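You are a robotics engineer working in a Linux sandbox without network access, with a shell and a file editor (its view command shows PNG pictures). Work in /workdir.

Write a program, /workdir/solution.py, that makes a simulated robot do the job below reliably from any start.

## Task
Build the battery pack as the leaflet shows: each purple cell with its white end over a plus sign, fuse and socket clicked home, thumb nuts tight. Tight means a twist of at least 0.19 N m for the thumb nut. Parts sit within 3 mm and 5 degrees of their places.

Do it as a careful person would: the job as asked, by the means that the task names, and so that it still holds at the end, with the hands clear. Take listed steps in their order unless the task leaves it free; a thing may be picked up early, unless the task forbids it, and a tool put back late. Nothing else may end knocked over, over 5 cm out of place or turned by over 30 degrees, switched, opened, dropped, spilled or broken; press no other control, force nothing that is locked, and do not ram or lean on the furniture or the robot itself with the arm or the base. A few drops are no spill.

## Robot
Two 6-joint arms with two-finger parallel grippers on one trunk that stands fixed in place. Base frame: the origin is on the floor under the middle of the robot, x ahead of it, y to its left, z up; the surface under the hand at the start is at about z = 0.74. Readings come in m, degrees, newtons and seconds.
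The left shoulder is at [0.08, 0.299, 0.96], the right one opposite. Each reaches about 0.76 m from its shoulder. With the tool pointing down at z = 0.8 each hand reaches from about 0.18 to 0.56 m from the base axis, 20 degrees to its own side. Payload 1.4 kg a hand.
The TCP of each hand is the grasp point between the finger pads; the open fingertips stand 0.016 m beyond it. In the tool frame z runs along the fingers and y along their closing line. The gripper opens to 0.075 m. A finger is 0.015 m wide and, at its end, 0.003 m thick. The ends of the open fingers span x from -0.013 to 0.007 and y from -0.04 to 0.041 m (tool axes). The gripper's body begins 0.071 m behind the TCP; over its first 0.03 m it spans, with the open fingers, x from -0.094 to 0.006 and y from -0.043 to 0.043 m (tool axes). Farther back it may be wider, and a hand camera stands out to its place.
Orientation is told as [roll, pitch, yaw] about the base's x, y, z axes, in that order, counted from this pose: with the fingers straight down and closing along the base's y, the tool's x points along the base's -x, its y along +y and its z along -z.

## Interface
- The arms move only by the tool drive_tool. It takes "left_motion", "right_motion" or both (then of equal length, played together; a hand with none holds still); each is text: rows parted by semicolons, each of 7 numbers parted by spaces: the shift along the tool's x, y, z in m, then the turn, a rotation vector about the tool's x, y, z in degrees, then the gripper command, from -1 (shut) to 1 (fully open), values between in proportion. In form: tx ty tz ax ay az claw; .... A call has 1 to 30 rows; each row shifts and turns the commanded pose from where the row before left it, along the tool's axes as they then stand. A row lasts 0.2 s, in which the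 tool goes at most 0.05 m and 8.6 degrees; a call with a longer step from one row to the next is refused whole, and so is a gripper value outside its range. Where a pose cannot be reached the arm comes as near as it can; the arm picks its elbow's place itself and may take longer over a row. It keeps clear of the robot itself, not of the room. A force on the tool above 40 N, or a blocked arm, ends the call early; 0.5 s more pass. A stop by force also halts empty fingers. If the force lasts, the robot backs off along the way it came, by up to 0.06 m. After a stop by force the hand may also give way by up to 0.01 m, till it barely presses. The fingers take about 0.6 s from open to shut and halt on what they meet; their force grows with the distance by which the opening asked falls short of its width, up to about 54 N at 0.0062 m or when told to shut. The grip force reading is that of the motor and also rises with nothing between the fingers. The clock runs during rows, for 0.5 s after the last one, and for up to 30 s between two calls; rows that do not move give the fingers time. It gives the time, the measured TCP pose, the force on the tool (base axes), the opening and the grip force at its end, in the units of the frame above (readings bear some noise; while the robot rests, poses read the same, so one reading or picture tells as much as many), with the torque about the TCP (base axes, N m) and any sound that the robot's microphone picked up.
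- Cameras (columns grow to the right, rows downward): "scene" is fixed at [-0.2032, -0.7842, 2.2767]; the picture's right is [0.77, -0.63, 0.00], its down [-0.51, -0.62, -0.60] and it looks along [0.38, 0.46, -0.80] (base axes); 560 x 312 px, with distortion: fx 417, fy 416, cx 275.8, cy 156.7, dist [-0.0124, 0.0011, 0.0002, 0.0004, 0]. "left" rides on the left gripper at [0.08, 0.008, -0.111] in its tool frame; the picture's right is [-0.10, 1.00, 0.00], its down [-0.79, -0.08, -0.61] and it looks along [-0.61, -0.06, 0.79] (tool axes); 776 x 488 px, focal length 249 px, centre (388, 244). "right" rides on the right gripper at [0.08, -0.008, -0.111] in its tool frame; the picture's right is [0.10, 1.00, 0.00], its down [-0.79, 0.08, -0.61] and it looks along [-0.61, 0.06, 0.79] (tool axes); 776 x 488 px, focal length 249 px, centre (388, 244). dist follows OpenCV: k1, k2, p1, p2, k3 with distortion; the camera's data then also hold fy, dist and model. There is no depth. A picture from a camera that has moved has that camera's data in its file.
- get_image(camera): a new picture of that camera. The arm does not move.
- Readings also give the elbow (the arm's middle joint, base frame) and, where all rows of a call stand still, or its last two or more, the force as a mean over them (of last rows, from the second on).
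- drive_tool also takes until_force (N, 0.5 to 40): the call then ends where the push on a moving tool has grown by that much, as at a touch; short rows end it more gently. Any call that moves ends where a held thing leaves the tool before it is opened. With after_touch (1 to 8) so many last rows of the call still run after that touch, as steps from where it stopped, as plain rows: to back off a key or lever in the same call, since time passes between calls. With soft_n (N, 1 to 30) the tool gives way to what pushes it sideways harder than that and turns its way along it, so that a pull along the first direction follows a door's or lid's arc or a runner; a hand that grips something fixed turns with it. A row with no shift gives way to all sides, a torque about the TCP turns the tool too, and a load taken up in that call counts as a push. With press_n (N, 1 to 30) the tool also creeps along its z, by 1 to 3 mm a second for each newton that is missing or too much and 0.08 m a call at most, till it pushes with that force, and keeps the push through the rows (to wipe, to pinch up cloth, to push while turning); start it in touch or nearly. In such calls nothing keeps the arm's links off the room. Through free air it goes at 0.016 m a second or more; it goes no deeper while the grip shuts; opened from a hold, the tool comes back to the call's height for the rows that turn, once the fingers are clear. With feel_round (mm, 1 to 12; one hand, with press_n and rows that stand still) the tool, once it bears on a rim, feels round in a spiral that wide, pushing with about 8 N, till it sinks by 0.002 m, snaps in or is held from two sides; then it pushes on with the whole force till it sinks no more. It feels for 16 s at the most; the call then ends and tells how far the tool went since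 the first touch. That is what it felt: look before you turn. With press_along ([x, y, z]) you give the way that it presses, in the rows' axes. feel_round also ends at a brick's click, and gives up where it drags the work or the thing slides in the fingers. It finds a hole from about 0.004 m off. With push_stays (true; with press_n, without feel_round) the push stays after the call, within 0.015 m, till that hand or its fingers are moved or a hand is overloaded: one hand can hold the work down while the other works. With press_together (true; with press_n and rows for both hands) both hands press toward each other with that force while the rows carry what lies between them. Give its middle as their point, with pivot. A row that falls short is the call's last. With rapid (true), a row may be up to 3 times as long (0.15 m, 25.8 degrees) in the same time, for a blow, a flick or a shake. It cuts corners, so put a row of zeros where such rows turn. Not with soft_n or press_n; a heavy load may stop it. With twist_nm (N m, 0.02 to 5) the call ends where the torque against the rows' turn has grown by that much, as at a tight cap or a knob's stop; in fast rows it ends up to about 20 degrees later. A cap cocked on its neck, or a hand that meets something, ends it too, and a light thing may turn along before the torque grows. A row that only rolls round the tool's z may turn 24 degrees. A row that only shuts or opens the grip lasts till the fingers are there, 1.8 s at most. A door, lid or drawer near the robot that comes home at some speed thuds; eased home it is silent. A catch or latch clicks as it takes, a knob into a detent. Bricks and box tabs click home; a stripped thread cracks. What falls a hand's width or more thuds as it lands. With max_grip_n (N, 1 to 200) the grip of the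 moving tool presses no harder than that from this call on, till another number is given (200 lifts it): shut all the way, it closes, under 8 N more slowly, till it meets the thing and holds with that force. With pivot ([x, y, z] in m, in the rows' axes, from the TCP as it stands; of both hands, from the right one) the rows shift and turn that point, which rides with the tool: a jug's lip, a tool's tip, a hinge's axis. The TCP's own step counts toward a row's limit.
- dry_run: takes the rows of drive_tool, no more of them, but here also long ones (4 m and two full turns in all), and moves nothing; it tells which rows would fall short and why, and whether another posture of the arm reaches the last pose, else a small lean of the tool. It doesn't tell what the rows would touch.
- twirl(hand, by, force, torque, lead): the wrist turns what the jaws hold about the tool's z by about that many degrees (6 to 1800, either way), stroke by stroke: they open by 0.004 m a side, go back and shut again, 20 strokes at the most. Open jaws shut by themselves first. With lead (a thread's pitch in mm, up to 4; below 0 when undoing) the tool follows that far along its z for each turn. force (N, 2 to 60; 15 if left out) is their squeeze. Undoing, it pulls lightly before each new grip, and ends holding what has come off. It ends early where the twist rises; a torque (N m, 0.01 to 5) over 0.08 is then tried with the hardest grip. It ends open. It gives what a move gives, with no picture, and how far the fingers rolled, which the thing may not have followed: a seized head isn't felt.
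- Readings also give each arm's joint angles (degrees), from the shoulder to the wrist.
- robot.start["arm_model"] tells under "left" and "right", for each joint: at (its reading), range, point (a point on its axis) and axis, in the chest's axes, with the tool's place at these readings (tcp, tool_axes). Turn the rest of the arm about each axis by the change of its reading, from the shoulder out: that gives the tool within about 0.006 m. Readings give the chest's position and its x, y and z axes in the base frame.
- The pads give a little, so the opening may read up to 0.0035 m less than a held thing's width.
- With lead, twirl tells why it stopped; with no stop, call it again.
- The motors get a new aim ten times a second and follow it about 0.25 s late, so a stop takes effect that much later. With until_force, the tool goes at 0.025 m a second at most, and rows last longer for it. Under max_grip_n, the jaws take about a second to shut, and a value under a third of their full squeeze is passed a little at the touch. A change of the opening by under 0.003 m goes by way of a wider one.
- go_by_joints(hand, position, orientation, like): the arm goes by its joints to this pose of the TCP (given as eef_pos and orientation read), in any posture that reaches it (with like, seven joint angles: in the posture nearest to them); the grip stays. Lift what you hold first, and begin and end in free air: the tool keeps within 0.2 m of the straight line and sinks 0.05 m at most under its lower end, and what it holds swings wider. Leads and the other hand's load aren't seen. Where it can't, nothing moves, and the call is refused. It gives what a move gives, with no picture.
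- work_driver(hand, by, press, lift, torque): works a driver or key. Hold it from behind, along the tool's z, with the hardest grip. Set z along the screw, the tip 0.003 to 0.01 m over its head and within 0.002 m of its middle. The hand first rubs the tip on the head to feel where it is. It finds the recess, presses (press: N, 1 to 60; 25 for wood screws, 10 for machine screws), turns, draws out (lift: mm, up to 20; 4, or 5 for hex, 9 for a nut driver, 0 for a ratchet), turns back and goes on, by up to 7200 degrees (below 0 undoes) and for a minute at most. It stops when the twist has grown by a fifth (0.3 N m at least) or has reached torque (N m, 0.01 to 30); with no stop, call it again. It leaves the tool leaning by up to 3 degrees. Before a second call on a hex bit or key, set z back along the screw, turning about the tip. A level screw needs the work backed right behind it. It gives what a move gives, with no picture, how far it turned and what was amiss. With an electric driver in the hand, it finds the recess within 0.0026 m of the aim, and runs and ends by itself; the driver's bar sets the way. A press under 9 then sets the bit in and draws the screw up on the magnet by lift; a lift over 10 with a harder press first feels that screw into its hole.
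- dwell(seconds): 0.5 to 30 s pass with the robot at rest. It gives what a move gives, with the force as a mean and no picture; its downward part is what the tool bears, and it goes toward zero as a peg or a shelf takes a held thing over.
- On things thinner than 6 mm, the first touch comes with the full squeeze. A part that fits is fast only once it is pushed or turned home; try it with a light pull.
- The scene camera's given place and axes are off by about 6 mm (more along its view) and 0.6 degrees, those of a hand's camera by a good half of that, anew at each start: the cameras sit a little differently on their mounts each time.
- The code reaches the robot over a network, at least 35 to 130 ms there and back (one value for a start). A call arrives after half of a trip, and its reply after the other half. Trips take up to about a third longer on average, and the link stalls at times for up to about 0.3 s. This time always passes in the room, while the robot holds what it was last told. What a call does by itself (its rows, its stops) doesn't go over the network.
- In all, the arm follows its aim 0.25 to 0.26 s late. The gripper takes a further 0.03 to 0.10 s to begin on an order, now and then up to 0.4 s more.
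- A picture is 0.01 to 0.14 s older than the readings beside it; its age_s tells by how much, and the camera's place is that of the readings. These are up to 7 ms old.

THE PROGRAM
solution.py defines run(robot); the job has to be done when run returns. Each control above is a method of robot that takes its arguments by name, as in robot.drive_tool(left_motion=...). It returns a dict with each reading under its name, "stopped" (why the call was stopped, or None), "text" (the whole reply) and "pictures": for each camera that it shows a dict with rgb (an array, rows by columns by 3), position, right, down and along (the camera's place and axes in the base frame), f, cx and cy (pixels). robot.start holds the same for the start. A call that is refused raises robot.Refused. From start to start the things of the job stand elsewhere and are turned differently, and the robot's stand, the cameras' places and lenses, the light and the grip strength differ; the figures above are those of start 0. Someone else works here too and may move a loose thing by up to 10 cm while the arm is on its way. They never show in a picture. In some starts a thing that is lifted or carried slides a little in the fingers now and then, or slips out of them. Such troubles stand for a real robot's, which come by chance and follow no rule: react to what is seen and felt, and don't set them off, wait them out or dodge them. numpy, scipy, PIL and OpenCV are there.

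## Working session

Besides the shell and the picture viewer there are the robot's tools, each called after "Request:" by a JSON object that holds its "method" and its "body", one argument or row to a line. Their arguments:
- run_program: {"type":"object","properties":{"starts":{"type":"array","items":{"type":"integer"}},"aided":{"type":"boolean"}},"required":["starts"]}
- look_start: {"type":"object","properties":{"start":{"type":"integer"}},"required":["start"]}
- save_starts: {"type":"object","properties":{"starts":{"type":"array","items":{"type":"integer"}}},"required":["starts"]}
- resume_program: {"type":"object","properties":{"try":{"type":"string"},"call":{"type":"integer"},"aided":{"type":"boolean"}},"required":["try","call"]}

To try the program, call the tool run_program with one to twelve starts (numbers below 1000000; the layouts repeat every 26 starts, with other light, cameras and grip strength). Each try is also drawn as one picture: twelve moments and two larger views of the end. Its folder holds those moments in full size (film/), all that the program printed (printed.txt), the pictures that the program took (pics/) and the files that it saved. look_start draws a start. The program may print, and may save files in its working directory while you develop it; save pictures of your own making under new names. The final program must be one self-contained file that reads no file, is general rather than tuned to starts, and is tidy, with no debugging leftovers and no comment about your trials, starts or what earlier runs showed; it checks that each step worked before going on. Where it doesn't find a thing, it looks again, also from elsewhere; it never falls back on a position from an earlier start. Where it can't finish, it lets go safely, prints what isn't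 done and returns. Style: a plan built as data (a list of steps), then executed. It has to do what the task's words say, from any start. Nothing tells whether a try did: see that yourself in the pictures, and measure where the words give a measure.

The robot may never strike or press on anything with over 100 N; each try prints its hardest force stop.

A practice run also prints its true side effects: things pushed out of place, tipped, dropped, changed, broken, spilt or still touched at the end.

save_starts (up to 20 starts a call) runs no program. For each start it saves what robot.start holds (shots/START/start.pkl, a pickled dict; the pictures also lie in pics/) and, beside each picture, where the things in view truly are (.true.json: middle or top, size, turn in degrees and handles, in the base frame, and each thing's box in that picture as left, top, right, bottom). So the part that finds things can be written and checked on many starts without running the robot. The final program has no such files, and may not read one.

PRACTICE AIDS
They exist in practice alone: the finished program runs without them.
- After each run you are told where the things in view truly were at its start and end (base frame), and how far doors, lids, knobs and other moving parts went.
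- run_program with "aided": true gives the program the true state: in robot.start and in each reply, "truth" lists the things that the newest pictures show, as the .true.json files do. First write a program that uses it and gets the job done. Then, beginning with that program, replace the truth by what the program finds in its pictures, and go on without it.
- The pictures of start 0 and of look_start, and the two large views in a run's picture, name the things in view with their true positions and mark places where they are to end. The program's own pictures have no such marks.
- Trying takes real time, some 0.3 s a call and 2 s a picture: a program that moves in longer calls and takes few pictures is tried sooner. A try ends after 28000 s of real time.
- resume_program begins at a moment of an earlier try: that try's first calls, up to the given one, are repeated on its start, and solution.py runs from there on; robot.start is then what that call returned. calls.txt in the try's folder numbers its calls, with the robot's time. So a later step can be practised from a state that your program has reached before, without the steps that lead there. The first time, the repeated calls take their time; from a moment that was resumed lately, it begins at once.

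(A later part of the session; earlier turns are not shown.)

```bash
cd /workdir/dev; wc -l src/*; cat src/j_plan.py
```

```text
      0 src/__pycache__
    219 src/a_geom.py
     86 src/b_arm.py
    360 src/c_vision.py
    200 src/d_hand.py
    187 src/e_parts.py
    146 src/f_calib.py
    190 src/g_scene.py
    136 src/h_find.py
    141 src/i_survey.py
    335 src/j_plan.py
    517 src/k_handle.py
    194 src/l_job.py
   2711 total
from i_survey import *  # dev

# ---------------------------------------------------------------- choosing grasps

TAKING_MARGINS = (7.0, 4.5, 2.5)
LEAVING_MARGINS = (4.0, 2.2, 1.3)
REGRASP_COST = 3.5
LIFT = 45.0
PLATES = (BLUE_PLATE, RED_PLATE)
HAND_OUTPOSTS = np.vstack([grid((-5.5, 5.5), 0, TIP), grid(-98, (-45, 45), -54), grid(99, (-20, 20), -100)])
Grasps = collections.namedtuple("Grasps", "tools widths costs")


class Crowded(Trouble):
    """A thing can't be taken where it lies."""


def spread(a, b, points):
    """How far the points get apart at most, in two poses: along the bench, and in height."""
    apart = apply(a, points) - apply(b, points)
    return np.hypot(apart[:, 0], apart[:, 1]).max(), np.abs(apart[:, 2]).max()


def same_way_round(kind, at, like):
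    """The pose, with a round thing turned about its axis to be most like the other pose."""
    if kind.spin is None:
        return at
    options = at @ turn(kind.spin, np.arange(0, 360, 0.5))
    return options[(options * like)[:, :3, :3].sum((1, 2)).argmax()]


@functools.lru_cache(maxsize=None)
def grasps_of(kind):
    """The ways to hold a kind of thing: tool poses in its frame, each with the width held and a cost."""
    tilts = np.arange(0, 360, 5 if kind.size.max() < 40 else 7.5)
    corner = 4 * np.minimum(np.abs(np.sin(np.radians(tilts))), np.abs(np.cos(np.radians(tilts))))
    tools, widths, costs = [], [], []
    for (axis, width, depth, points, cost), sign, shallow in itertools.product(kind.holds, (1, -1), (0, 1.7)):
        y, z = sign * axis, np.roll(axis, 1)
        facing = pose(axes=np.array([np.cross(y, z), y, z]).T) @ turn(Y, tilts)
        facing[:, :3, 3] = facing[:, :3, 2] * (depth - shallow - corner - TIP)[:, None]
        hand = hand_points(width + 4)[::3, :3]
        for point in points:
            own = shift(*point) @ facing
            inside = (hand @ own[:, :3, :3].transpose(0, 2, 1) + own[:, None, :3, 3]).reshape(-1, 3)
            own = own[kind.body.distance(inside).reshape(len(own), -1).min(1) > 1]
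            off_middle = np.linalg.norm(point) / (0.3 * kind.size.max() + 10)
            tools.append(own)
            widths += [width] * len(own)
            costs += [0.5 * shallow + off_middle ** 2 + cost] * len(own)
    return Grasps(np.concatenate(tools), np.array(widths), np.array(costs))


@functools.lru_cache(maxsize=None)
def lying_grasps(kind):
    """For each way that a thing can lie: which grasps keep the hand clear of the bench."""
    grasps = grasps_of(kind)
    tools = np.array(kind.rests)[:, None] @ grasps.tools
    clear = tools[..., 2, 2] < -STEEPEST
    for width in set(grasps.widths):
        points, some = hand_points(width + 2 * TAKING_MARGINS[-1]), grasps.widths == width
        clear[:, some] &= (tools[:, some, 2, :3] @ points[:, :3].T + tools[:, some, 2, 3:] - points[:, 3]).min(-1) > 0.2
    return clear


@functools.lru_cache(maxsize=None)
def fingertip_grasps():
    """The ways to put the lowest edge of the shut fingertips on the origin."""
    turns = grid(range(-180, 180, 10), (0, 10, 20, 30, 40, 50, 56, 62), (0, -60, 60))
    tools = np.array([tool_pose((0, 0, 0), yaw, forward) @ turn(Z, roll) for yaw, forward, roll in turns])
    tools = np.array([tool @ shift(*np.clip(8 * tool[2, :2], -1, 1) * (5.5, 2.7), -TIP) for tool in tools])
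    return Grasps(tools, np.zeros(len(tools)), np.abs(turns[:, 2]) / 60)


def away(tool):
    """The way up, per mm of height, that keeps each finger in its own plane and leads away from the stand."""
    body = apply(tool, HAND_HULL)
    nearest = body[body[:, 2] < STAND_TOP, 0].min(initial=tool[0, 3] - 20)
    way = Z + X * np.clip((STAND_X + 30 - nearest) / 40, 0, 0.9)
    way -= tool[:3, 1] * (way @ tool[:3, 1])
    return way / max(way[2], 0.8)


def effort(def effort(scene, arm, tools):
    """What it costs to work with the tool there, and to see it; infinite where the arm can't, or can't lift from there."""
    def beyond(value, scale):
        return (np.maximum(value, 0) / scale) ** 2

    costs = np.full(tools.shape[:-2], np.inf, np.float32)
    lowest = (tools[..., 2, :3] @ HAND_OUTPOSTS.T).min(-1) + tools[..., 2, 3]
    possible = (tools[..., 2, 2] < -0.45) & (lowest > 0.5)
    joints = arm.joints_for(tools[possible])
    reached = arm.model.slack(joints) > 2.5
    possible[possible], joints = reached, joints[reached]
    tools = tools[possible]
    room = np.minimum(arm.model.slack(joints), arm.model.slack(arm.joints_for(shift(z=LIFT) @ tools)) + 4)
    tilt = np.degrees(np.arccos(np.minimum(-tools[:, 2, 2], 1)))
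    eyes, tips = (tools @ arm.mount)[:, :3, 3], (tools @ shift(z=TIP))[:, :3, 3]
    cost = (beyond(32 - joints[:, 2], 11) + beyond(14 - room, 9) + beyond(tilt, 45)
            + beyond(0.5 - unit(eyes - tips)[:, 2], 0.25) + np.minimum(beyond(behind_stand(eyes + 30 * Z, tips) + 10, 12), 12)
            + np.minimum(beyond(12 - scene.wrist_room(arm, joints), 8), 25))
    costs[possible] = np.where(room > 2.5, cost, np.inf)
    return costs


def crowding(room):
    return np.where(room > 0.2, (np.maximum(3 - room, 0) / 1.6) ** 2, np.inf)


class Station:
    """Poses in which a thing may be taken or left, and the cost of that by arm, pose and grasp.

    Till it has been checked, a cost counts only what is in the way of the fingers' corners.
    The things in `skip` aren't in the way, and all others are `leeway` mm farther off than they seem.
    `care` tells how much an awkward posture counts."""

    def __init__(self, scene, arms, grasps, poses, costs, margins, skip=(), usable=None, leeway=0.0, care=1.0):
        self.scene, self.grasps, self.poses, self.margins = scene, grasps, np.array(poses), margins
        self.skip, self.leeway, self.checked = skip, leeway, {}
        self.costs = np.full((len(arms), len(poses), len(grasps.costs)), np.inf, np.float32)
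        for a, arm in enumerate(arms):
            chosen = np.arange(len(grasps.costs)) if usable is None else np.flatnonzero(usable[a])
            for p in np.array_split(np.arange(len(poses)), len(poses) * len(chosen) // 50000 + 1):
                tools = self.poses[p, None] @ grasps.tools[chosen]
                self.costs[a][np.ix_(p, chosen)] = care * effort(scene, arm, tools) + np.array(costs)[p, None]
        self.crowding = np.zeros(self.costs.shape[1:], np.float32)
        for width in set(grasps.widths) if usable is None else ():
            p, g = np.nonzero(np.isfinite(self.costs).any(0) & (grasps.widths == width))
            corners = hand_points(width + 2 * margins[-1])[-FINGER_CORNERS:]
            room = scene.clearance(self.poses[p] @ grasps.tools[g], corners, skip, 3)
            self.crowding[p, g] = crowding(room + leeway)
        self.costs += self.crowding
        self.least = self.costs.min(1)

    def tightness(self, tool, width):
        """The cost of the things that crowd the hand at a grasp, and the opening at which it is least."""
        frames = np.array([shift(*height * away(tool)) @ tool for height in (0, 7, 16, 30)])
        widest, best = self.margins[0], (np.inf, width + 2 * self.margins[-1])
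        for margin in np.minimum(self.margins, (FULL_GAP - width) / 2):
            room = self.scene.clearance(frames, hand_points(width + 2 * margin), self.skip, 4).min() + self.leeway
            best = min(best, (float(crowding(room)) + (widest - margin) ** 2 / widest / 4, width + 2 * margin))
            if room > 3 or room < -8:
                break
        return best

    def check(self, p, g):
        """Counts in what crowds the hand. Tells whether that was new."""
        if (p, g) in self.checked:
            return False
        cost, self.checked[p, g] = self.tightness(self.poses[p] @ self.grasps.tools[g], self.grasps.widths[g])
        self.costs[:, p, g] += max(cost - self.crowding[p, g], 0) if cost < np.inf else cost
        self.least[:, g] = self.costs[:, :, g].min(1)
        return True

    def check_best(self, a, g):
        """Checks poses till the best one for that arm and grasp is known. Tells whether anything was new."""
        fresh = False
        while np.isfinite(self.least[a, g]) and self.check(self.costs[a, :, g].argmin(), g):
            fresh = True
        return fresh


def cheapest(costs):
    return np.unravel_index(costs.argmin(), costs.shape)


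def best_grasp(*stations):
    """The least cost of a grasp that suits all the stations, with its arm and number."""
    while True:
        costs = sum(station.least for station in stations) + stations[0].grasps.costs
        a, g = cheapest(costs)
        if costs[a, g] == np.inf or not any(station.check_best(a, g) for station in stations):
            return costs[a, g], a, g


def set_down(scene, thing):
    """A thing's pose, moved onto the ground if it is seen a little above or in it."""
    kind = thing.kind
    gap = apply(thing.pose, kind.body.corners)[:, 2].min() - scene.ground(thing.place)
    lowered = shift(z=-max(gap, -4)) @ thing.pose
    if gap < 0 or gap < 5.5 and lies_level(thing) and (gap < 2.5 or all(
            other.distance(apply(lowered, kind.skin[:, :3])).min() > -1 for other in scene.things if other is not thing)):
        return lowered
    return thing.pose


class Source(Station):
    """The ways to take a thing. Fingers that close on it askew turn it on the bench, or tip a standing plate.

    After each failure with the thing, other grasps are favoured."""

    def __init__(self, scene, arms, thing):
        kind, self.thing = thing.kind, thing
        thing.pose = set_down(scene, thing)
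        hemmed_in = any(other.kind in (CASE, TRAY) and other.distance([thing.place * [1, 1, 0] + 3 * Z])[0] < 2
                        for other in scene.things)
        if kind in PLATES and thing.pose[2, 2] > 0.9:
            angles = np.arange(-28, 29, 7)
            skewed = thing.pose @ shift(z=12) @ turn(Y, angles) @ shift(z=-12)
        else:
            angles = np.zeros(1) if kind is NUT or hemmed_in or kind.size.max() > 100 else np.arange(-24, 25, 12)
            skewed = shift(*thing.place) @ turn(Z, angles) @ shift(*-thing.place) @ thing.pose
        spins = np.array([UPRIGHT]) if kind.spin is None else kind.twins
        self.skews = np.repeat(angles, len(spins))
        super().__init__(scene, arms, grasps_of(kind), (skewed[:, None] @ spins).reshape(-1, 4, 4),
                         (self.skews / 10) ** 2 + np.abs(self.skews) / 10, TAKING_MARGINS, [thing])
        self.costs += 1.5 * thing.failures * np.random.default_rng(thing.failures).random(len(self.grasps.costs))
        self.least = self.costs.min(1)

    def check(self, p, g):
        self.skip = () if self.skews[p] else [self.thing]
        return super().check(p, g)


class Move:
    """An arm takes a thing and leaves it: in its seat or, if that can't be done with one grasp, at a spare place."""

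    def __init__(self, arms, source, a, g, spare=None):
        p = source.costs[a, :, g].argmin()
        self.arm, self.thing, self.spare = arms[a], source.thing, spare
        self.grasp, self.width, self.opening = source.grasps.tools[g], source.grasps.widths[g], source.checked[p, g]
        self.turned, self.askew = inv(self.thing.pose) @ source.poses[p], source.skews[p] != 0
        log("  move", self.thing.kind.name, self.thing.place.round(), self.arm.side, "w", self.width, "open", self.opening, "skew", source.skews[p], "cost", source.least[a, g], "joints", self.arm.joints_for(source.poses[p] @ self.grasp).round(), "direct" if spare is None else spare[:3, 3].round())  # dev


def spare_places(scene, thing, near, count=700):
    """Poses on bare bench, clear of all things, in which the thing can lie; and their costs."""
    kind, random = thing.kind, np.random.default_rng(len(scene.things) + int(thing.place[0]))
    cells = np.argwhere(scene.bare > 16) * scene.area.step + scene.area.low
    cells = cells[(cells[:, 0] < 600) & (np.linalg.norm(cells - near[:2], axis=1) < 450)]
    rests = random.choice(len(kind.rests), 6 * count, p=unit(np.r_[3.0, np.ones(len(kind.rests) - 1)]) ** 2)
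    poses = turn(Z, random.uniform(0, 360, len(rests))) @ np.array(kind.rests)[rests]
    poses[:, :2, 3] += cells[random.integers(len(cells), size=len(rests))]
    corners = np.c_[grid(*kind.body.bounds.T), np.zeros(8)]
    skin = np.vstack([corners, kind.skin[::len(kind.skin) // 25 + 1]])
    world = skin[:, :3] @ poses[:, :3, :3].transpose(0, 2, 1) + poses[:, None, :3, 3]
    good = np.flatnonzero(scene.bare[scene.area.cells(world)].min(1) > 8)
    for other in scene.things:
        if other is not thing:
            good = good[other.distance(world[good].reshape(-1, 3)).reshape(len(good), -1).min(1) > 16]
    good = good[:count]
    return poses[good], 2.5 * (rests[good] > 0) + np.linalg.norm(poses[good, :2, 3] - near[:2], axis=1) / 500


def plan_move(scene, arms, things, seat=None):
    """The next move that takes one of the things toward the seat; without a seat, one out of the way."""
    kind, grasps = things[0].kind, grasps_of(things[0].kind)
    sources, direct, last = [], (np.inf,), 0.0
    if seat:
        target = Station(scene, arms, grasps, *seat.options(), LEAVING_MARGINS, things, care=2.0 if seat.push else 1.0)
        last = best_grasp(target)[0]
        if last == np.inf:
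            raise Trouble("no hand can leave the %s in its place" % kind.name)
    for thing in things:
        sources.append(Source(scene, arms, thing))
        if seat:
            direct = min(direct, (*best_grasp(sources[-1], target), sources[-1]), key=lambda option: option[0])
        if direct[0] < last + 1.5:
            break
    first, source = min(((best_grasp(source)[0], source) for source in sources), key=lambda option: option[0])
    log("  plan first", first, "last", last, "direct", direct[0])  # dev
    if first == np.inf:
        raise Crowded("no hand can take the %s" % kind.name)
    if direct[0] > first + last + REGRASP_COST:
        thing = source.thing
        usable = source.least + grasps.costs < first + 6
        if seat:
            usable |= target.least + grasps.costs < last + 6
        poses, costs = spare_places(scene, thing, (thing.place + seat.place) / 2 if seat else thing.place)
        spare = Station(scene, arms, grasps, poses, costs, TAKING_MARGINS, [thing], usable)
        some = np.flatnonzero(usable.any(0))
        tipped = np.linalg.norm(poses[:, 2, :3] - (seat.pose if seat else kind.rests[0])[2, :3], axis=1)
        while len(poses):
            there = spare.costs[..., some] + (source.least + grasps.costs)[:, None, some]
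            onward = spare.costs[..., some] + ((target.least if seat else 0 * usable) + grasps.costs)[:, None, some]
            costs = there.min((0, 2)) + np.minimum(onward.min((0, 2)), 40 + 20 * tipped) + REGRASP_COST
            p = costs.argmin()
            if costs[p] >= direct[0]:
                break
            (a1, g1), (a2, g2) = ((a, some[g]) for a, g in (cheapest(there[:, p]), cheapest(onward[:, p])))
            goes_on = seat and np.isfinite(onward[a2, p].min())
            if not (source.check_best(a1, g1) or spare.check(p, g1)
                    or goes_on and (target.check_best(a2, g2) or spare.check(p, g2))):
                log("  relay", costs[p], "then", arms[a2].side, spare.costs[a2, p, g2])  # dev
                return Move(arms, source, a1, g1, poses[p])
    if direct[0] == np.inf:
        raise Trouble("no grasp takes the %s to its place" % kind.name)
    return Move(arms, direct[3], *direct[1:3])


class Seat:
    """Where a part belongs, and how it gets there.

    entry: the height over the seat from which it can touch the housing. throat: the height below which nothing
    can hold it up any more. drops: where it may be let go, as (y, z) from the seat. leans: the angles by which
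    its far side may then be up, about the pivot. ways: each lists stops on the way in, as (x, y, z, degrees
    about x, degrees about y) from the seat; some lie beyond a wall, which then guides the part.
    push: the force with which it is felt in; without one it is lowered. snaps: it has to click home.
    thread: how far it is then screwed down."""

    def __init__(self, housing, name, kind, place, yaw=0.0, entry=15.0, throat=5.0, drops=((0, 0),), leans=(0,),
                 pivot=(0, 0, 0), ways=(), push=0.0, snaps=False, thread=0.0):
        self.name, self.kind, self.pose = name, kind, housing @ shift(*place) @ turn(Z, yaw)
        self.place, self.axes = self.pose[:3, 3], housing[:3, :3]
        self.entry, self.throat, self.drops, self.leans, self.pivot = entry, throat, drops, leans, np.array(pivot, float)
        self.ways = (*ways, ((0, 0, entry + 5, 0, 0), (0, 0, 0, 0, 0)))
        self.push, self.snaps, self.thread = push, snaps, thread

    def options(self):
        """The poses in which the part may be let go, and their costs."""
        poses, costs = [], []
        for (aside, drop), lean in itertools.product(self.drops, self.leans):
            leaning = shift(*self.pivot) @ turn(Y, -lean) @ shift(*-self.pivot)
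            poses.append(shift(*self.axes @ (0, aside, drop)) @ self.pose @ leaning @ self.kind.twins)
            costs += [abs(aside) / 4 + drop / 5 + (lean / 6) ** 2] * len(self.kind.twins)
        return np.concatenate(poses), costs

    def stops(self, release, way):
        """The part's poses on a way in, for one pose to let it go in."""
        above = release[2, 3] - self.place[2]
        return np.array([nudged(release, np.r_[self.axes @ (x, y, max(z - above, 0)), self.axes[:, :2] @ np.radians(tips)])
                         for x, y, z, *tips in way])

    def home(self, at):
        """The seat's pose that is most like a pose of the part."""
        options = self.pose @ self.kind.twins
        return same_way_round(self.kind, options[np.linalg.norm(rotvec(options @ inv(at)), axis=1).argmin()], at)

    def miss(self, at):
        """How far a pose of the part is from the seat at most: along the bench, and in height."""
        return spread(at, self.home(at), self.kind.body.corners)

    def holds(self, at):
        sideways, height = self.miss(at)
        return sideways < 5.5 and height < min(self.throat - 1, 2.6 + self.kind.size.max() / 65)wc: src/__pycache__: Is a directory
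```

```bash
cd /workdir/dev; cat src/k_handle.py
```

```text
from j_plan import *  # dev

# ---------------------------------------------------------------- taking and leaving things

# Where a thing is in the tool's frame, when it is looked at from near by or from high up.
CLOSE_SPOTS = ((60, 0, 10), (50, 0, 50), (30, 0, 100), (0, 0, 170))
HIGH_SPOTS = ((40, 0, 140), (20, 0, 200), (-20, 0, 280))
RESTING_LEVELS = (0, 9, 21, 33, 45)
FAINT_SCORE, FAIR_SCORE = 0.4, 0.5
# The share of its contrast that the housing keeps when it is seen through the lid.
VEIL = 0.3
HOVER = 30.0
RUN_UP = 16.0
GUARD_N = 22.0
PINCH_N = 14.0
DEPTH_DOUBT = 4.0
PITCH = 1.0
STROKE_GAP, STROKE_STEP = 44.0, 5
TURNING_N = 26.0
# The reading at which a nut counts as tight: 0.19 N m, the joints' friction, and a margin.
TIGHT_NM = 0.36


class Load:
    """A thing in a hand. `grasp` is the tool's pose in the thing's frame."""

    def __init__(self, arm, thing, grasp, width):
        self.arm, self.thing, self.grasp, self.taken, self.width = arm, thing, grasp, grasp, width
        self.known = stiffness(np.array([2, 2, 1.3]), 1, arm.tool[:3, :3].T) + stiffness(np.array([50, 0.4, 50]), 50)

    @property
    def pose(self):
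        return self.arm.tool @ inv(self.grasp)

    @property
    def corners(self):
        """The corners of the thing's bounding box, in the tool's frame."""
        return apply(inv(self.grasp), grid(*self.thing.kind.body.bounds.T))

    @property
    def points(self):
        skin = apply(inv(self.grasp), self.thing.kind.skin[:, :3])
        return np.vstack([np.c_[skin, np.zeros(len(skin))], hand_points(self.width)])

    @property
    def held(self):
        return max(self.width - 6, 0.8) < self.arm.gap < self.width + 1.8

    def check(self):
        if not self.held:
            raise Trouble("the %s is not in the fingers" % self.thing.kind.name)

    def measure(self, view, others):
        """Updates the grasp from a picture. The thing can slide and turn only between the pads.

        One picture tells little of depth and of that turn, so it needs a much better fit to be believed in these."""
        tool, shape = view.camera @ inv(self.arm.mount), self.thing.kind.shape
        tip, axes = shift(z=TIP - 4), np.kron(np.eye(2), tool[:3, :3])

        def about_tip(information, at):
            return moved_to(axes @ information @ axes.T, (tool @ tip)[:3, 3], at[:3, 3])

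        def attempt(degrees, doubt, slide):
            at = tool @ tip @ turn(Y, degrees) @ inv(tip) @ inv(self.grasp)
            pads = stiffness(np.array([4, 0.4, 4]), np.array([0.7, doubt, 0.7]))
            fit = Fit([view], shape, at, about_tip(pads, at), others, (6, 3.5, 2, 1.5), 400, slide, shaded=True)
            fit.score, change = quality(fit), difference(inv(tool) @ fit.pose, inv(self.grasp))
            fit.merit = fit.score - 0.1 * (doubt > 2) - 0.2 * abs(change[4]) - 0.005 * np.linalg.norm(change[:3])
            return fit

        fits = [attempt(0, 1, 0), attempt(0, 1, 9), attempt(0, 8, 0)]
        if max(fit.score for fit in fits) < 0.75 * self.arm.sharpness:
            fits += [attempt(degrees, 8, 12) for degrees in (-12, 12, -28, 28)]
        best = max(fits, key=lambda fit: fit.merit)
        before = self.grasp  # dev
        if best.score > 0.35:
            known = self.known if best in fits[:2] else stiffness(np.array([3, 0.4, 3]), np.array([0.7, 25, 0.7]))
            at, sight = tool @ inv(self.taken), np.r_[unit(best.pose[:3, 3] - view.camera[:3, 3]), 0, 0, 0]
            seen = np.linalg.inv(np.linalg.inv(best.information + stiffness(30, 30)) + DEPTH_DOUBT ** 2 * np.outer(sight, sight))
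            self.grasp = inv(nudged(at, np.linalg.solve(seen + about_tip(known, at), seen @ difference(best.pose, at)))) @ tool
            self.taken = self.taken if best in fits[:2] else self.grasp
        log("    held", np.round([f.score for f in fits], 2).tolist(), fits.index(best), best.count, *[difference(p, inv(before)) * [1, 1, 1, 57, 57, 57] for p in (inv(tool) @ best.pose, inv(self.grasp))], "gap", self.arm.gap)  # dev
        return best


class Searcher(Lookout):
    """Looks closely at things, and for those that aren't where they were."""

    def __init__(self, robot):
        super().__init__(robot)
        self.load, self.searches = None, 0

    def sight_housing(self, arm):
        """A picture, placed by what it shows of the housing. Notes the arm's error as it now stands."""
        view = arm.look()
        others = self.scene.around(self.housing.place, 180, [self.housing, self.load and self.load.thing])
        others = [(shape, arm.error @ at) for shape, at in others]
        others += [(self.load.thing.kind.shape, self.load.pose)] if self.load else []
        view.contrast = VEIL if self.load and self.load.thing.kind is LID else 1.0
        fits = []
        for x, y in ((0, 0), (4, 0), (-4, 0), (0, 5), (0, -5)):
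            guess = shift(x, y) @ arm.error @ self.housing.pose
            prior = moved_to(stiffness(3, 0.6), arm.tool[:3, 3], guess[:3, 3])
            fits.append(Fit([view], HOUSING, guess, prior, others, (7, 4, 2.5, 1.5), 700))
            if fits[-1].share > 0.6 * arm.sharpness:
                break
        fit = max(fits, key=lambda fit: fit.share)
        if fit.support > 60 and fit.share > 0.4 * arm.sharpness:
            arm.error = fit.pose @ inv(self.housing.pose)
        log("    housing", fit.share, fit.count, len(fits), "err", difference(arm.error @ arm.tool, arm.tool) * [1, 1, 1, 57, 57, 57])  # dev
        view.fit = fit; fit.pose = inv(arm.error) @ fit.pose  # dev
        view.camera, view.contrast = inv(arm.error) @ view.camera, 1.0
        return view

    def views_of(self, place, count, spots):
        """Pictures of a place from different sides, by the arm that is best placed."""
        offers = []
        for arm in self.arms:
            joints, cameras = self.scene.viewpoints(arm, place, spots)
            if len(joints):
                ways = cameras[:, :3, 3] - place
                costs = np.log(np.linalg.norm(ways, axis=1)) + 2.5 * np.maximum(0.72 - unit(ways)[:, 2], 0)
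                offers.append((np.sort(costs)[:25].mean() - 0.02 * np.log(len(costs)) - 0.05 * (arm is self.working),
                               arm, joints, unit(ways), costs))
        if not offers:
            return []
        _, arm, joints, ways, costs = min(offers, key=lambda offer: offer[0])
        views = []
        for _ in range(count):
            i = (costs + np.abs(joints - arm.joints).max(1) / 500).argmin()
            costs = costs + 0.8 * np.exp(-np.sum((ways - ways[i]) ** 2, 1) / 0.35)
            self.go(arm, joints[i])
            arm.error = np.eye(4)
            views.append(self.sight_housing(arm) if self.over_housing(place) else arm.look())
        return views

    def over_housing(self, place):
        return self.housing.distance([[*place[:2], JIG_LIFT]])[0] < 0

    def match(self, thing, views, area, hints=()):
        """Takes for the thing's pose the one that fits the views best: a hint, or one anywhere in the area."""
        def options():
            yield from (Thing(thing.kind, at) for at in hints)
            overhead = Overhead(views, *area)
            yield from guesses(scene, overhead, thing.kind, 1, (0,) if thing.kind is LID else RESTING_LEVELS)

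        scene = copy.copy(self.scene)
        scene.things = [other for other in scene.things if other is not thing]
        fits = [other for other in rate(scene, views, options(), 1) if not clash(other, scene.things)] if views else []
        best = max(fits, key=lambda other: other.score, default=Thing(thing.kind, thing.pose))
        log("  match", thing.kind.name, thing.score, "->", np.round([f.score for f in fits], 2).tolist(), difference(best.pose, thing.pose) * [1, 1, 1, 57, 57, 57])  # dev
        [show("match %.2f" % best.score, v, best.place, 20 + 0.5 * thing.kind.size.max(), [(Edges(v, thing.kind.shape, best.pose, scene.around(best.place, 100), 300), best.pose)]) for v in best_views(views, best.place, 3)]  # dev
        if best.score > FAINT_SCORE:
            thing.pose = best.pose
        thing.score = best.score
        return best.score

    def close_views(self, thing):
        return self.views_of(thing.place + 60 * (thing.kind.size.max() > 100) * Z, 3, CLOSE_SPOTS)

    def look_closely(self, thing, views=None):
        """Looks at a thing's place from near by. Gives how well the thing is seen there."""
        reach = 35 + thing.kind.size.max() / 2
        return self.match(thing, views or self.close_views(thing), (thing.place - reach, thing.place + reach), [thing.pose])

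    def search(self, thing):
        """Looks for a thing round its last place, then over the whole bench."""
        if thing in self.scene.things:
            views = self.views_of(thing.place * [1, 1, 0], 5, HIGH_SPOTS)
            if self.match(thing, views, (thing.place - 220, thing.place + 220)) > FAINT_SCORE:
                if self.look_closely(thing) > FAIR_SCORE:
                    return
            self.scene.things.remove(thing)
        self.searches += 1
        views = [view for arm in sorted(self.arms, key=lambda arm: arm is not self.working) for view in self.sweep(
            arm, NEAR_ROWS + FAR_ROWS, 70 * np.sin(2 * self.searches))]
        if self.match(thing, views, self.area) > FAINT_SCORE:
            self.scene.things.append(thing)
            if self.look_closely(thing) > FAINT_SCORE:
                return
            self.scene.things.remove(thing)
        raise Trouble("the %s is not to be found" % thing.kind.name)

    def make_sure(self, thing):
        """Finds out just how a thing lies, wherever it is."""
        before, score = thing.pose, thing.score > FAINT_SCORE and self.look_closely(thing)
        if score < (FAINT_SCORE if max(spread(before, thing.pose, thing.kind.body.corners)) < 7 else FAIR_SCORE):
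            self.search(thing)
        thing.sure = True


class Handler(Searcher):
    """Takes things, leaves them, presses and screws them."""

    def hover(self, arm, tool, opening=None):
        """Comes down to a tool pose from wherever the arm is: with its load, or with its fingers that wide."""
        above = self.scene.raised(arm, arm.model.clip(arm.joints_for(tool)), tool[2, 3] + RUN_UP)
        if self.load:
            self.go(arm, above, 0, self.load.points, [self.load.thing])
        else:
            self.go(arm, above, opening)
        arm.error = np.eye(4)
        if not arm.glide(tool):
            raise Trouble("the hand met something: %s" % arm.stopped)
        arm.learn_lag(0.8)

    @staticmethod
    def settle(arm, tool, points, within, up=Z):
        """Comes to a tool pose exactly. The joints stick, so each try comes down anew and mends the last one's miss."""
        for _ in range(2):
            if not (arm.glide(shift(*RUN_UP * up) @ tool, 12) and arm.glide(tool, until_force=GUARD_N)):
                raise Trouble("the hand met something: %s" % arm.stopped)
            arm.learn_lag(0.7)
            sideways, height = spread(arm.tool, tool, points)
            log("    settle", sideways, height)  # dev
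            if sideways < within and height < 2.5 * within:
                break

    @staticmethod
    def back_off(arm, height=HOVER):
        arm.glide(shift(*height * away(arm.meant)) @ arm.meant)

    # ------------------------------------------------------------ taking

    def take(self, move):
        arm, thing, kind = move.arm, move.thing, move.thing.kind
        tool = thing.pose @ move.turned @ move.grasp
        tips = grid((-5, 5), (-move.opening / 2, move.opening / 2), TIP)
        self.hover(arm, shift(*HOVER * away(tool)) @ tool, move.opening)
        view, thing.sure = arm.look(), False
        fit = locate(self.scene, thing, [view], 4, 4, False, 1.0, 0.4)
        change = difference(fit.pose, thing.pose)
        log("    hover", fit.score, fit.share, fit.count, change * [1, 1, 1, 57, 57, 57])  # dev
        show("hover %.2f" % fit.score, view, tool[:3, 3] + 12 * tool[:3, 2], 15 + 0.4 * kind.size.max(), [(fit.edges[0], fit.own[0])])  # dev
        if fit.score < FAINT_SCORE and fit.share < 0.55 * arm.sharpness or np.linalg.norm(change[:3]) > 10:
            thing.score = fit.score
            raise Trouble("the %s is not where it was" % kind.name)
        tool = same_way_round(kind, fit.pose, thing.pose) @ move.turned @ move.grasp
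        self.settle(arm, shift(*14 * away(tool)) @ tool, tips, 0.25 * (move.opening - move.width) / 2, away(tool))
        arm.glide(tool, until_force=GUARD_N)
        log("    down", difference(arm.tool, tool) * [1, 1, 1, 57, 57, 57], arm.force)  # dev
        if arm.tool[2, 3] - tool[2, 3] > 4:
            self.back_off(arm)
            raise Trouble("the fingers don't get round the %s" % kind.name)
        miss = (inv(tool) @ arm.tool)[:3, 3]
        if move.askew and kind in PLATES:
            arm.grip(0, max_grip_n=PINCH_N)
            log("    pinch", arm.gap)  # dev
            arm.glide(shift(z=14) @ tool, 5, until_force=GUARD_N)
            log("    pinch", arm.gap, arm.force)  # dev
        arm.grip(0, max_grip_n=200)
        log("    gap", arm.gap, "of", move.width)  # dev
        if not move.askew and arm.gap > move.width + 0.8:
            arm.grip(move.opening)
            arm.glide(shift(z=2.5) @ arm.meant)
            miss = (inv(tool) @ arm.tool)[:3, 3] / 2
            arm.grip(0)
            log("    again gap", arm.gap, "of", move.width, miss)  # dev
        self.load = Load(arm, thing, shift(*move.grasp[:3, [0, 2]] @ miss[[0, 2]]) @ move.grasp, move.width)
        if not (move.askew or self.load.held):
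            self.let_go(move.opening)
            raise Trouble("the fingers did not get hold of the %s" % kind.name)
        self.back_off(arm)
        self.load.check()

    # ------------------------------------------------------------ leaving

    def choose_release(self, poses, costs):
        """The best of the poses to let the load go in, as it is now held; and how far to open there."""
        load = self.load
        held = Grasps(load.grasp[None], np.array([load.width]), np.zeros(1))
        station = Station(self.scene, [load.arm], held, poses, costs, LEAVING_MARGINS, [load.thing], leeway=0.7)
        station.check_best(0, 0)
        if station.least[0, 0] == np.inf:
            raise Trouble("the %s can't be set down as it is held" % load.thing.kind.name)
        p = station.costs[0, :, 0].argmin()
        return station.poses[p], station.checked[p, 0]

    def let_go(self, opening):
        load, self.load = self.load, None
        load.thing.pose = inv(load.arm.error) @ load.pose
        load.arm.grip(opening)
        self.back_off(load.arm)

    def touch_down(self):
        """Lowers the load, if it is still held, till it meets what is under it."""
        load, arm = self.load, self.load.arm
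        if arm.gap > 0.8:
            arm.glide(shift(z=-apply(arm.tool, load.points[:, :3])[:, 2].min()) @ arm.tool, 6, until_force=8)

    def put_away(self, planned=None):
        """Leaves the load at a spare place: the planned one if it can; at the worst, tipped as it is held."""
        load, arm, kind = self.load, self.load.arm, self.load.thing.kind
        poses, costs = spare_places(self.scene, load.thing, load.pose[:3, 3] if planned is None else planned[:3, 3])
        tipped = np.array([pose(at[:3, 3], turn(Z, 15 * (k % 7 - 3))[:3, :3] @ load.pose[:3, :3])
                           for k, at in enumerate(poses[:100])])
        tipped[:, 2, 3] = -(tipped[:, 2, :3] @ kind.body.corners.T).min(1)
        poses, costs = np.r_[poses, tipped], np.r_[costs, costs[:100] + 15]
        if planned is not None:
            poses, costs = np.r_[poses, [planned]], np.r_[costs, -6]
        at, _ = self.choose_release(poses, costs)
        for _ in range(2):
            self.hover(arm, shift(z=HOVER) @ at @ load.grasp)
            load.check()
            view = arm.look()
            fit = load.measure(view, self.scene.behind(load.thing, at[:3, 3], 100))
            show("spare %.2f" % fit.score, view, load.pose[:3, 3], 20 + 0.5 * kind.size.max(), [(fit.edges[0], fit.pose)])  # dev
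            if max(spread(load.pose, shift(z=HOVER) @ at, kind.body.corners)) < 10:
                break
            at, _ = self.choose_release(poses, costs)
        arm.glide(shift(z=-0.5) @ at @ load.grasp, 6, until_force=GUARD_N)
        self.let_go(min(load.width + 9, FULL_GAP))
        load.thing.pose = squared_up(kind, at)
        load.thing.sure = lies_level(load.thing)

    def measure_load(self, seat):
        """Looks at the load and the housing together. Gives the load's pose in the scene."""
        load, arm = self.load, self.load.arm
        load.check()
        view = self.sight_housing(arm)
        fit = load.measure(view, self.scene.behind(load.thing, seat.place, 60 + seat.kind.size.max() / 2))
        show("load %.2f h%.2f" % (fit.score, view.fit.share), view, apply(inv(arm.error) @ arm.tool, (0, 0, 20)), 35 + 0.25 * seat.kind.size.max(), [(fit.edges[0], fit.pose), (view.fit.edges[0], view.fit.pose)])  # dev
        HOOKS["meas"](self, seat, fit, view)  # dev
        return inv(arm.error) @ load.pose

    def choose_way(self, seat, release, failed):
        """The way in that suits the hand best, and has failed least. The last one, straight down, is a makeshift."""
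        load, costs = self.load, []
        for way in seat.ways:
            tools = seat.stops(release, way)[:-1] @ load.grasp
            room = self.scene.clearance(tools, hand_points(load.width), [load.thing]).min()
            costs.append(effort(self.scene, load.arm, tools).max() + 2 * max(1 - room, 0) + 4 * failed.count(way))
        log("    ways", np.round(costs, 1).tolist())  # dev
        return seat.ways[np.argmin(np.r_[costs[:-1], min(costs[-1], 20) + 7])]

    def line_up(self, seat, failed):
        """Brings the load to the start of a way in. Gives the way, the pose to let go in, and how far to open there."""
        load, arm = self.load, self.load.arm
        release, opening = self.choose_release(*seat.options())
        way = self.choose_way(seat, release, failed)
        within = 2.4 if len(way) > 2 else 1.0 + seat.kind.size.max() / 300
        self.hover(arm, seat.stops(release, way)[0] @ load.grasp)
        for attempt in range(4):
            now = self.measure_load(seat)
            poses, costs = seat.options()
            apart = np.linalg.norm(difference(poses, release) * [1, 1, 0, 30, 30, 30], axis=1)
            release, opening = self.choose_release(poses, costs + np.minimum(apart, 1) + apart / 10)
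            first = seat.stops(release, way)[0]
            miss = spread(now, first, seat.kind.body.corners)
            log("  line-up", miss[0], miss[1], "release", difference(release, seat.home(release)) * [1, 1, 1, 57, 57, 57], opening)  # dev
            if miss[0] < within * (1 + attempt / 3) and miss[1] < 4 or attempt == 3:
                return way, release, opening
            if miss[0] > 15:
                self.hover(arm, first @ load.grasp)
            else:
                self.settle(arm, arm.error @ first @ load.grasp, load.corners, within)

    def wiggle(self, reach, degrees, depth=4.0):
        """Bears down lightly on what the load has met, and moves it round in widening loops."""
        load, arm = self.load, self.load.arm
        tool, middle = arm.meant, load.pose[:3, 3]
        tool[2, 3] = arm.tool[2, 3] - depth
        k = np.arange(56)
        size = np.minimum(1, np.minimum((k + 4) / 40, (55 - k) / 6))
        tools = [shift(*middle + reach * s * np.array([np.cos(a), np.sin(a), 0])) @ turn(Z, degrees * s * np.sin(0.43 * a))
                 @ shift(*-middle) @ tool for s, a in zip(size, k * np.pi / 4)]
        arm.glide(tool)
        arm.play(arm.model.clip(arm.joints_for(np.array(tools))))
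        log("    wiggle", arm.tool[2, 3] - tool[2, 3] - depth, arm.force)  # dev

    def lower(self, at, step=11.0, give=4.0):
        """Lowers the load toward a pose in steps, but stops once it is held up. Gives by how much the hand stays above."""
        arm = self.load.arm
        tool = arm.error @ at @ self.load.grasp
        drop = arm.meant[2, 3] - tool[2, 3]
        for rest in np.linspace(drop, 0, int(max(drop, 0) / step) + 2)[1:]:
            free = arm.glide(shift(z=rest) @ tool, 5, until_force=GUARD_N)
            log("    down", rest, difference(arm.tool, shift(z=rest) @ tool) * [1, 1, 1, 57, 57, 57], arm.force)  # dev
            if not free or arm.tool[2, 3] > tool[2, 3] + rest + give:
                break
        self.load.check()
        return arm.tool[2, 3] - tool[2, 3]

    def is_in(self, seat, release):
        """Whether a picture shows the load past all that could hold it up, or as low as it should be let go."""
        now, corners = self.measure_load(seat), seat.kind.body.corners
        rise, drop = ((apply(at, corners) - apply(seat.home(at), corners))[:, 2] for at in (now, release))
        log("  inserted", rise.max(), drop.max(), difference(now, release) * [1, 1, 1, 57, 57, 57])  # dev
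        aside = spread(now, same_way_round(seat.kind, release, now), corners)[0]
        return (rise < np.maximum(seat.throat, drop + 3.5)).all() and aside < 5 + seat.kind.size.max() / 70

    def work_in(self, seat, stops, release):
        """Takes the lined-up load down its way, and wiggles it where it is held up. Tells whether it got in."""
        reaches = [3.5, 5.5]
        for left, stop in zip(range(len(stops))[::-1], stops):
            while self.lower(stop) > (6.5 if left else 4.5) or not (left or self.is_in(seat, release)):
                if not reaches:
                    return False
                reach = reaches.pop(0)
                self.wiggle(reach, min(reach * 60 / seat.kind.size.max(), 4))
        return True

    def feel_in(self, seat, stops, release):
        """Lets the lined-up load find its way in by touch, and pushes it home. Tells whether it got there."""
        arm, clicks = self.load.arm, self.load.arm.clicks
        self.lower(stops[-1], 4.0, 2.2)
        arm.bear_down(seat.push, feel_round=4)
        log("    felt", arm.clicks - clicks, arm.force)  # dev
        return self.is_in(seat, release) and not seat.snaps or seat.snaps and arm.clicks > clicks

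    def insert(self, seat):
        """Brings the load into its seat and lets it go.

        The camera tells least along its line of sight, so a straight way that has failed is tried to either side on that."""
        failed, arm = [], self.load.arm
        while len(failed) < 3:
            way, release, opening = self.line_up(seat, failed)
            sight = unit(((arm.tool @ arm.mount)[:3, 3] - self.load.pose[:3, 3]) * [1, 1, 0])
            stops = shift(*sight * (0, 3, -3)[failed.count(way)] * (way is seat.ways[-1])) @ seat.stops(release, way)
            if failed.count(way) and way is seat.ways[-1]:
                self.settle(arm, arm.error @ stops[0] @ self.load.grasp, self.load.corners, 1.0)
            if (self.feel_in if seat.push else self.work_in)(seat, stops[1:], release):
                return self.let_go(opening)
            failed.append(way)
            self.back_off(arm, seat.entry)
        raise Trouble("the %s does not go in" % seat.name)

    # ------------------------------------------------------------ pressing and screwing

    def press(self, thing, force):
        """Presses a part down with the shut fingertips: in its middle, or toward its higher end."""
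        kind = thing.kind
        spots = apply(thing.pose, np.outer((0, -0.27, 0.27), kind.size * (kind.size > 50) * (kind.size == kind.size.max())))
        spot = spots[(spots[:, 2] + (1, 0, 0)).argmax()]
        eye = inv(thing.pose) @ shift(*spot + 100 * Z)
        top = spot + Z * (100 - min(kind.body.cast(eye[:3, 3], -eye[None, :3, 2])[0][0], 100))
        tools = np.array([tool_pose((0, 0, 5 * np.sin(np.radians(forward))), yaw, forward) @ shift(z=-TIP)
                          for yaw in range(-180, 180, 10) for forward in range(0, 51, 10)])
        tips = Grasps(tools, np.zeros(len(tools)), np.zeros(len(tools)))
        cost, a, g = best_grasp(Station(self.scene, self.arms, tips, [shift(*top)], [0], (0.1,), [thing], leeway=1.0))
        if cost == np.inf:
            raise Trouble("no finger gets at the %s" % kind.name)
        arm, tool = self.arms[a], shift(*top) @ tools[g]
        self.hover(arm, shift(z=20) @ tool, 0)
        self.sight_housing(arm)
        self.settle(arm, shift(z=8) @ arm.error @ tool, [TIP * Z], 1.0)
        arm.glide(arm.error @ tool, 4, until_force=GUARD_N)
        arm.bear_down(force)
        log("  pressed", difference(arm.tool, arm.error @ tool)[:3], arm.force)  # dev
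        self.back_off(arm)

    def best_stroke(self, nut):
        """The arm and the tool poses for the longest easy clockwise stroke round a nut."""
        offers = []
        for arm, forward in itertools.product(self.arms, range(0, 56, 5)):
            yaws = heading(nut.place - arm.model.foot) + np.arange(120, -121, -STROKE_STEP)
            tools = np.array([tool_pose(nut.place + 2.6 * Z, yaw, forward) @ shift(z=3.5 - TIP) for yaw in yaws])
            joints = arm.joints_for(tools)
            easy = (arm.model.slack(joints) > 6) & (arm.model.slack(arm.joints_for(shift(z=LIFT) @ tools)) > 0)
            easy[easy] = self.scene.clearance(shift(z=-4) @ tools[easy], hand_points(STROKE_GAP), [nut]) > 2
            for good, run in itertools.groupby(range(len(yaws)), easy.__getitem__):
                run = list(run)
                if good and len(run) > 6:
                    strain = np.maximum(35 - joints[run, 2].min(), 0)
                    offers.append((STROKE_STEP * len(run) - 0.5 * forward - 2 * strain, arm, tools[run]))
        if not offers:
            raise Trouble("no hand can turn the nut")
        return max(offers, key=lambda offer: offer[0])[1:]

    @staticmethod
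    def twist(arm, place):
        """The torque with which a nut at that place resists the hand."""
        return arm.moment[2] + np.cross(arm.tool[:3, 3] - place, arm.force)[2] / 1000

    def screw_down(self, nut, thread):
        """Runs a nut down stroke by stroke. Once it stops, it is drawn tight in small steps; gives the torque."""
        arm, tools = self.best_stroke(nut)
        self.hover(arm, shift(z=HOVER) @ tools[0], STROKE_GAP)
        fit = locate(self.scene, nut, [self.sight_housing(arm)], 1.5, 2, False, 1.0, 0.4)
        place = apply(arm.error, fit.pose[:3, 3] if fit.score > FAIR_SCORE else nut.place)
        log("  stroke", arm.side, len(tools), np.degrees(np.arccos(-tools[0, 2, 2])), fit.score, fit.pose[:3, 3] - nut.place)  # dev
        tools, turned, tightenings, torque = shift(*place - nut.place) @ tools, 0.0, 0, 0.0
        self.settle(arm, shift(z=12) @ tools[0], [TIP * Z], 1.5)
        arm.glide(tools[0], until_force=GUARD_N)
        while turned < 360 * (thread / PITCH + 4) and tightenings < 4:
            stroke = shift(z=-min(turned / 360 * PITCH, thread)) @ tools
            joints = arm.joints_for(stroke)
            arm.grip(0, max_grip_n=TURNING_N + 8 * max(tightenings - 1, 0))
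            if not 21 < arm.gap < 28:
                break
            if tightenings:
                torque = 0.0
                for step in joints[1:9]:
                    arm.follow(step, 15)
                    torque = max(torque, self.twist(arm, place))
                    log("    twist", self.twist(arm, place))  # dev
                    if torque > TIGHT_NM:
                        break
            else:
                arm.follow(joints, 40, twist_nm=0.15)
            snug = arm.stopped or self.twist(arm, place) > 0.2 or torque > 0.2
            reached = np.linalg.norm(joints - arm.joints, axis=1).argmin()
            turned, tightenings = turned + STROKE_STEP * reached, tightenings + 1 if snug else 0
            log("    turned", turned, arm.gap, self.twist(arm, place), difference(arm.tool, stroke[reached])[:3], arm.force)  # dev
            arm.grip(STROKE_GAP)
            if torque > TIGHT_NM:
                break
            if arm.astray:
                arm.get_bearings()
            arm.follow(joints[reached::-1], 40)
            arm.learn_lag(0.7)
            if np.linalg.norm(arm.tool[:3, 3] - stroke[0, :3, 3]) > 3:
                arm.follow(joints[0])
        arm.grip(STROKE_GAP, max_grip_n=200)
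        self.back_off(arm)
        nut.pose = shift(z=-min(turned / 360 * PITCH, thread)) @ nut.pose
        return torque
```

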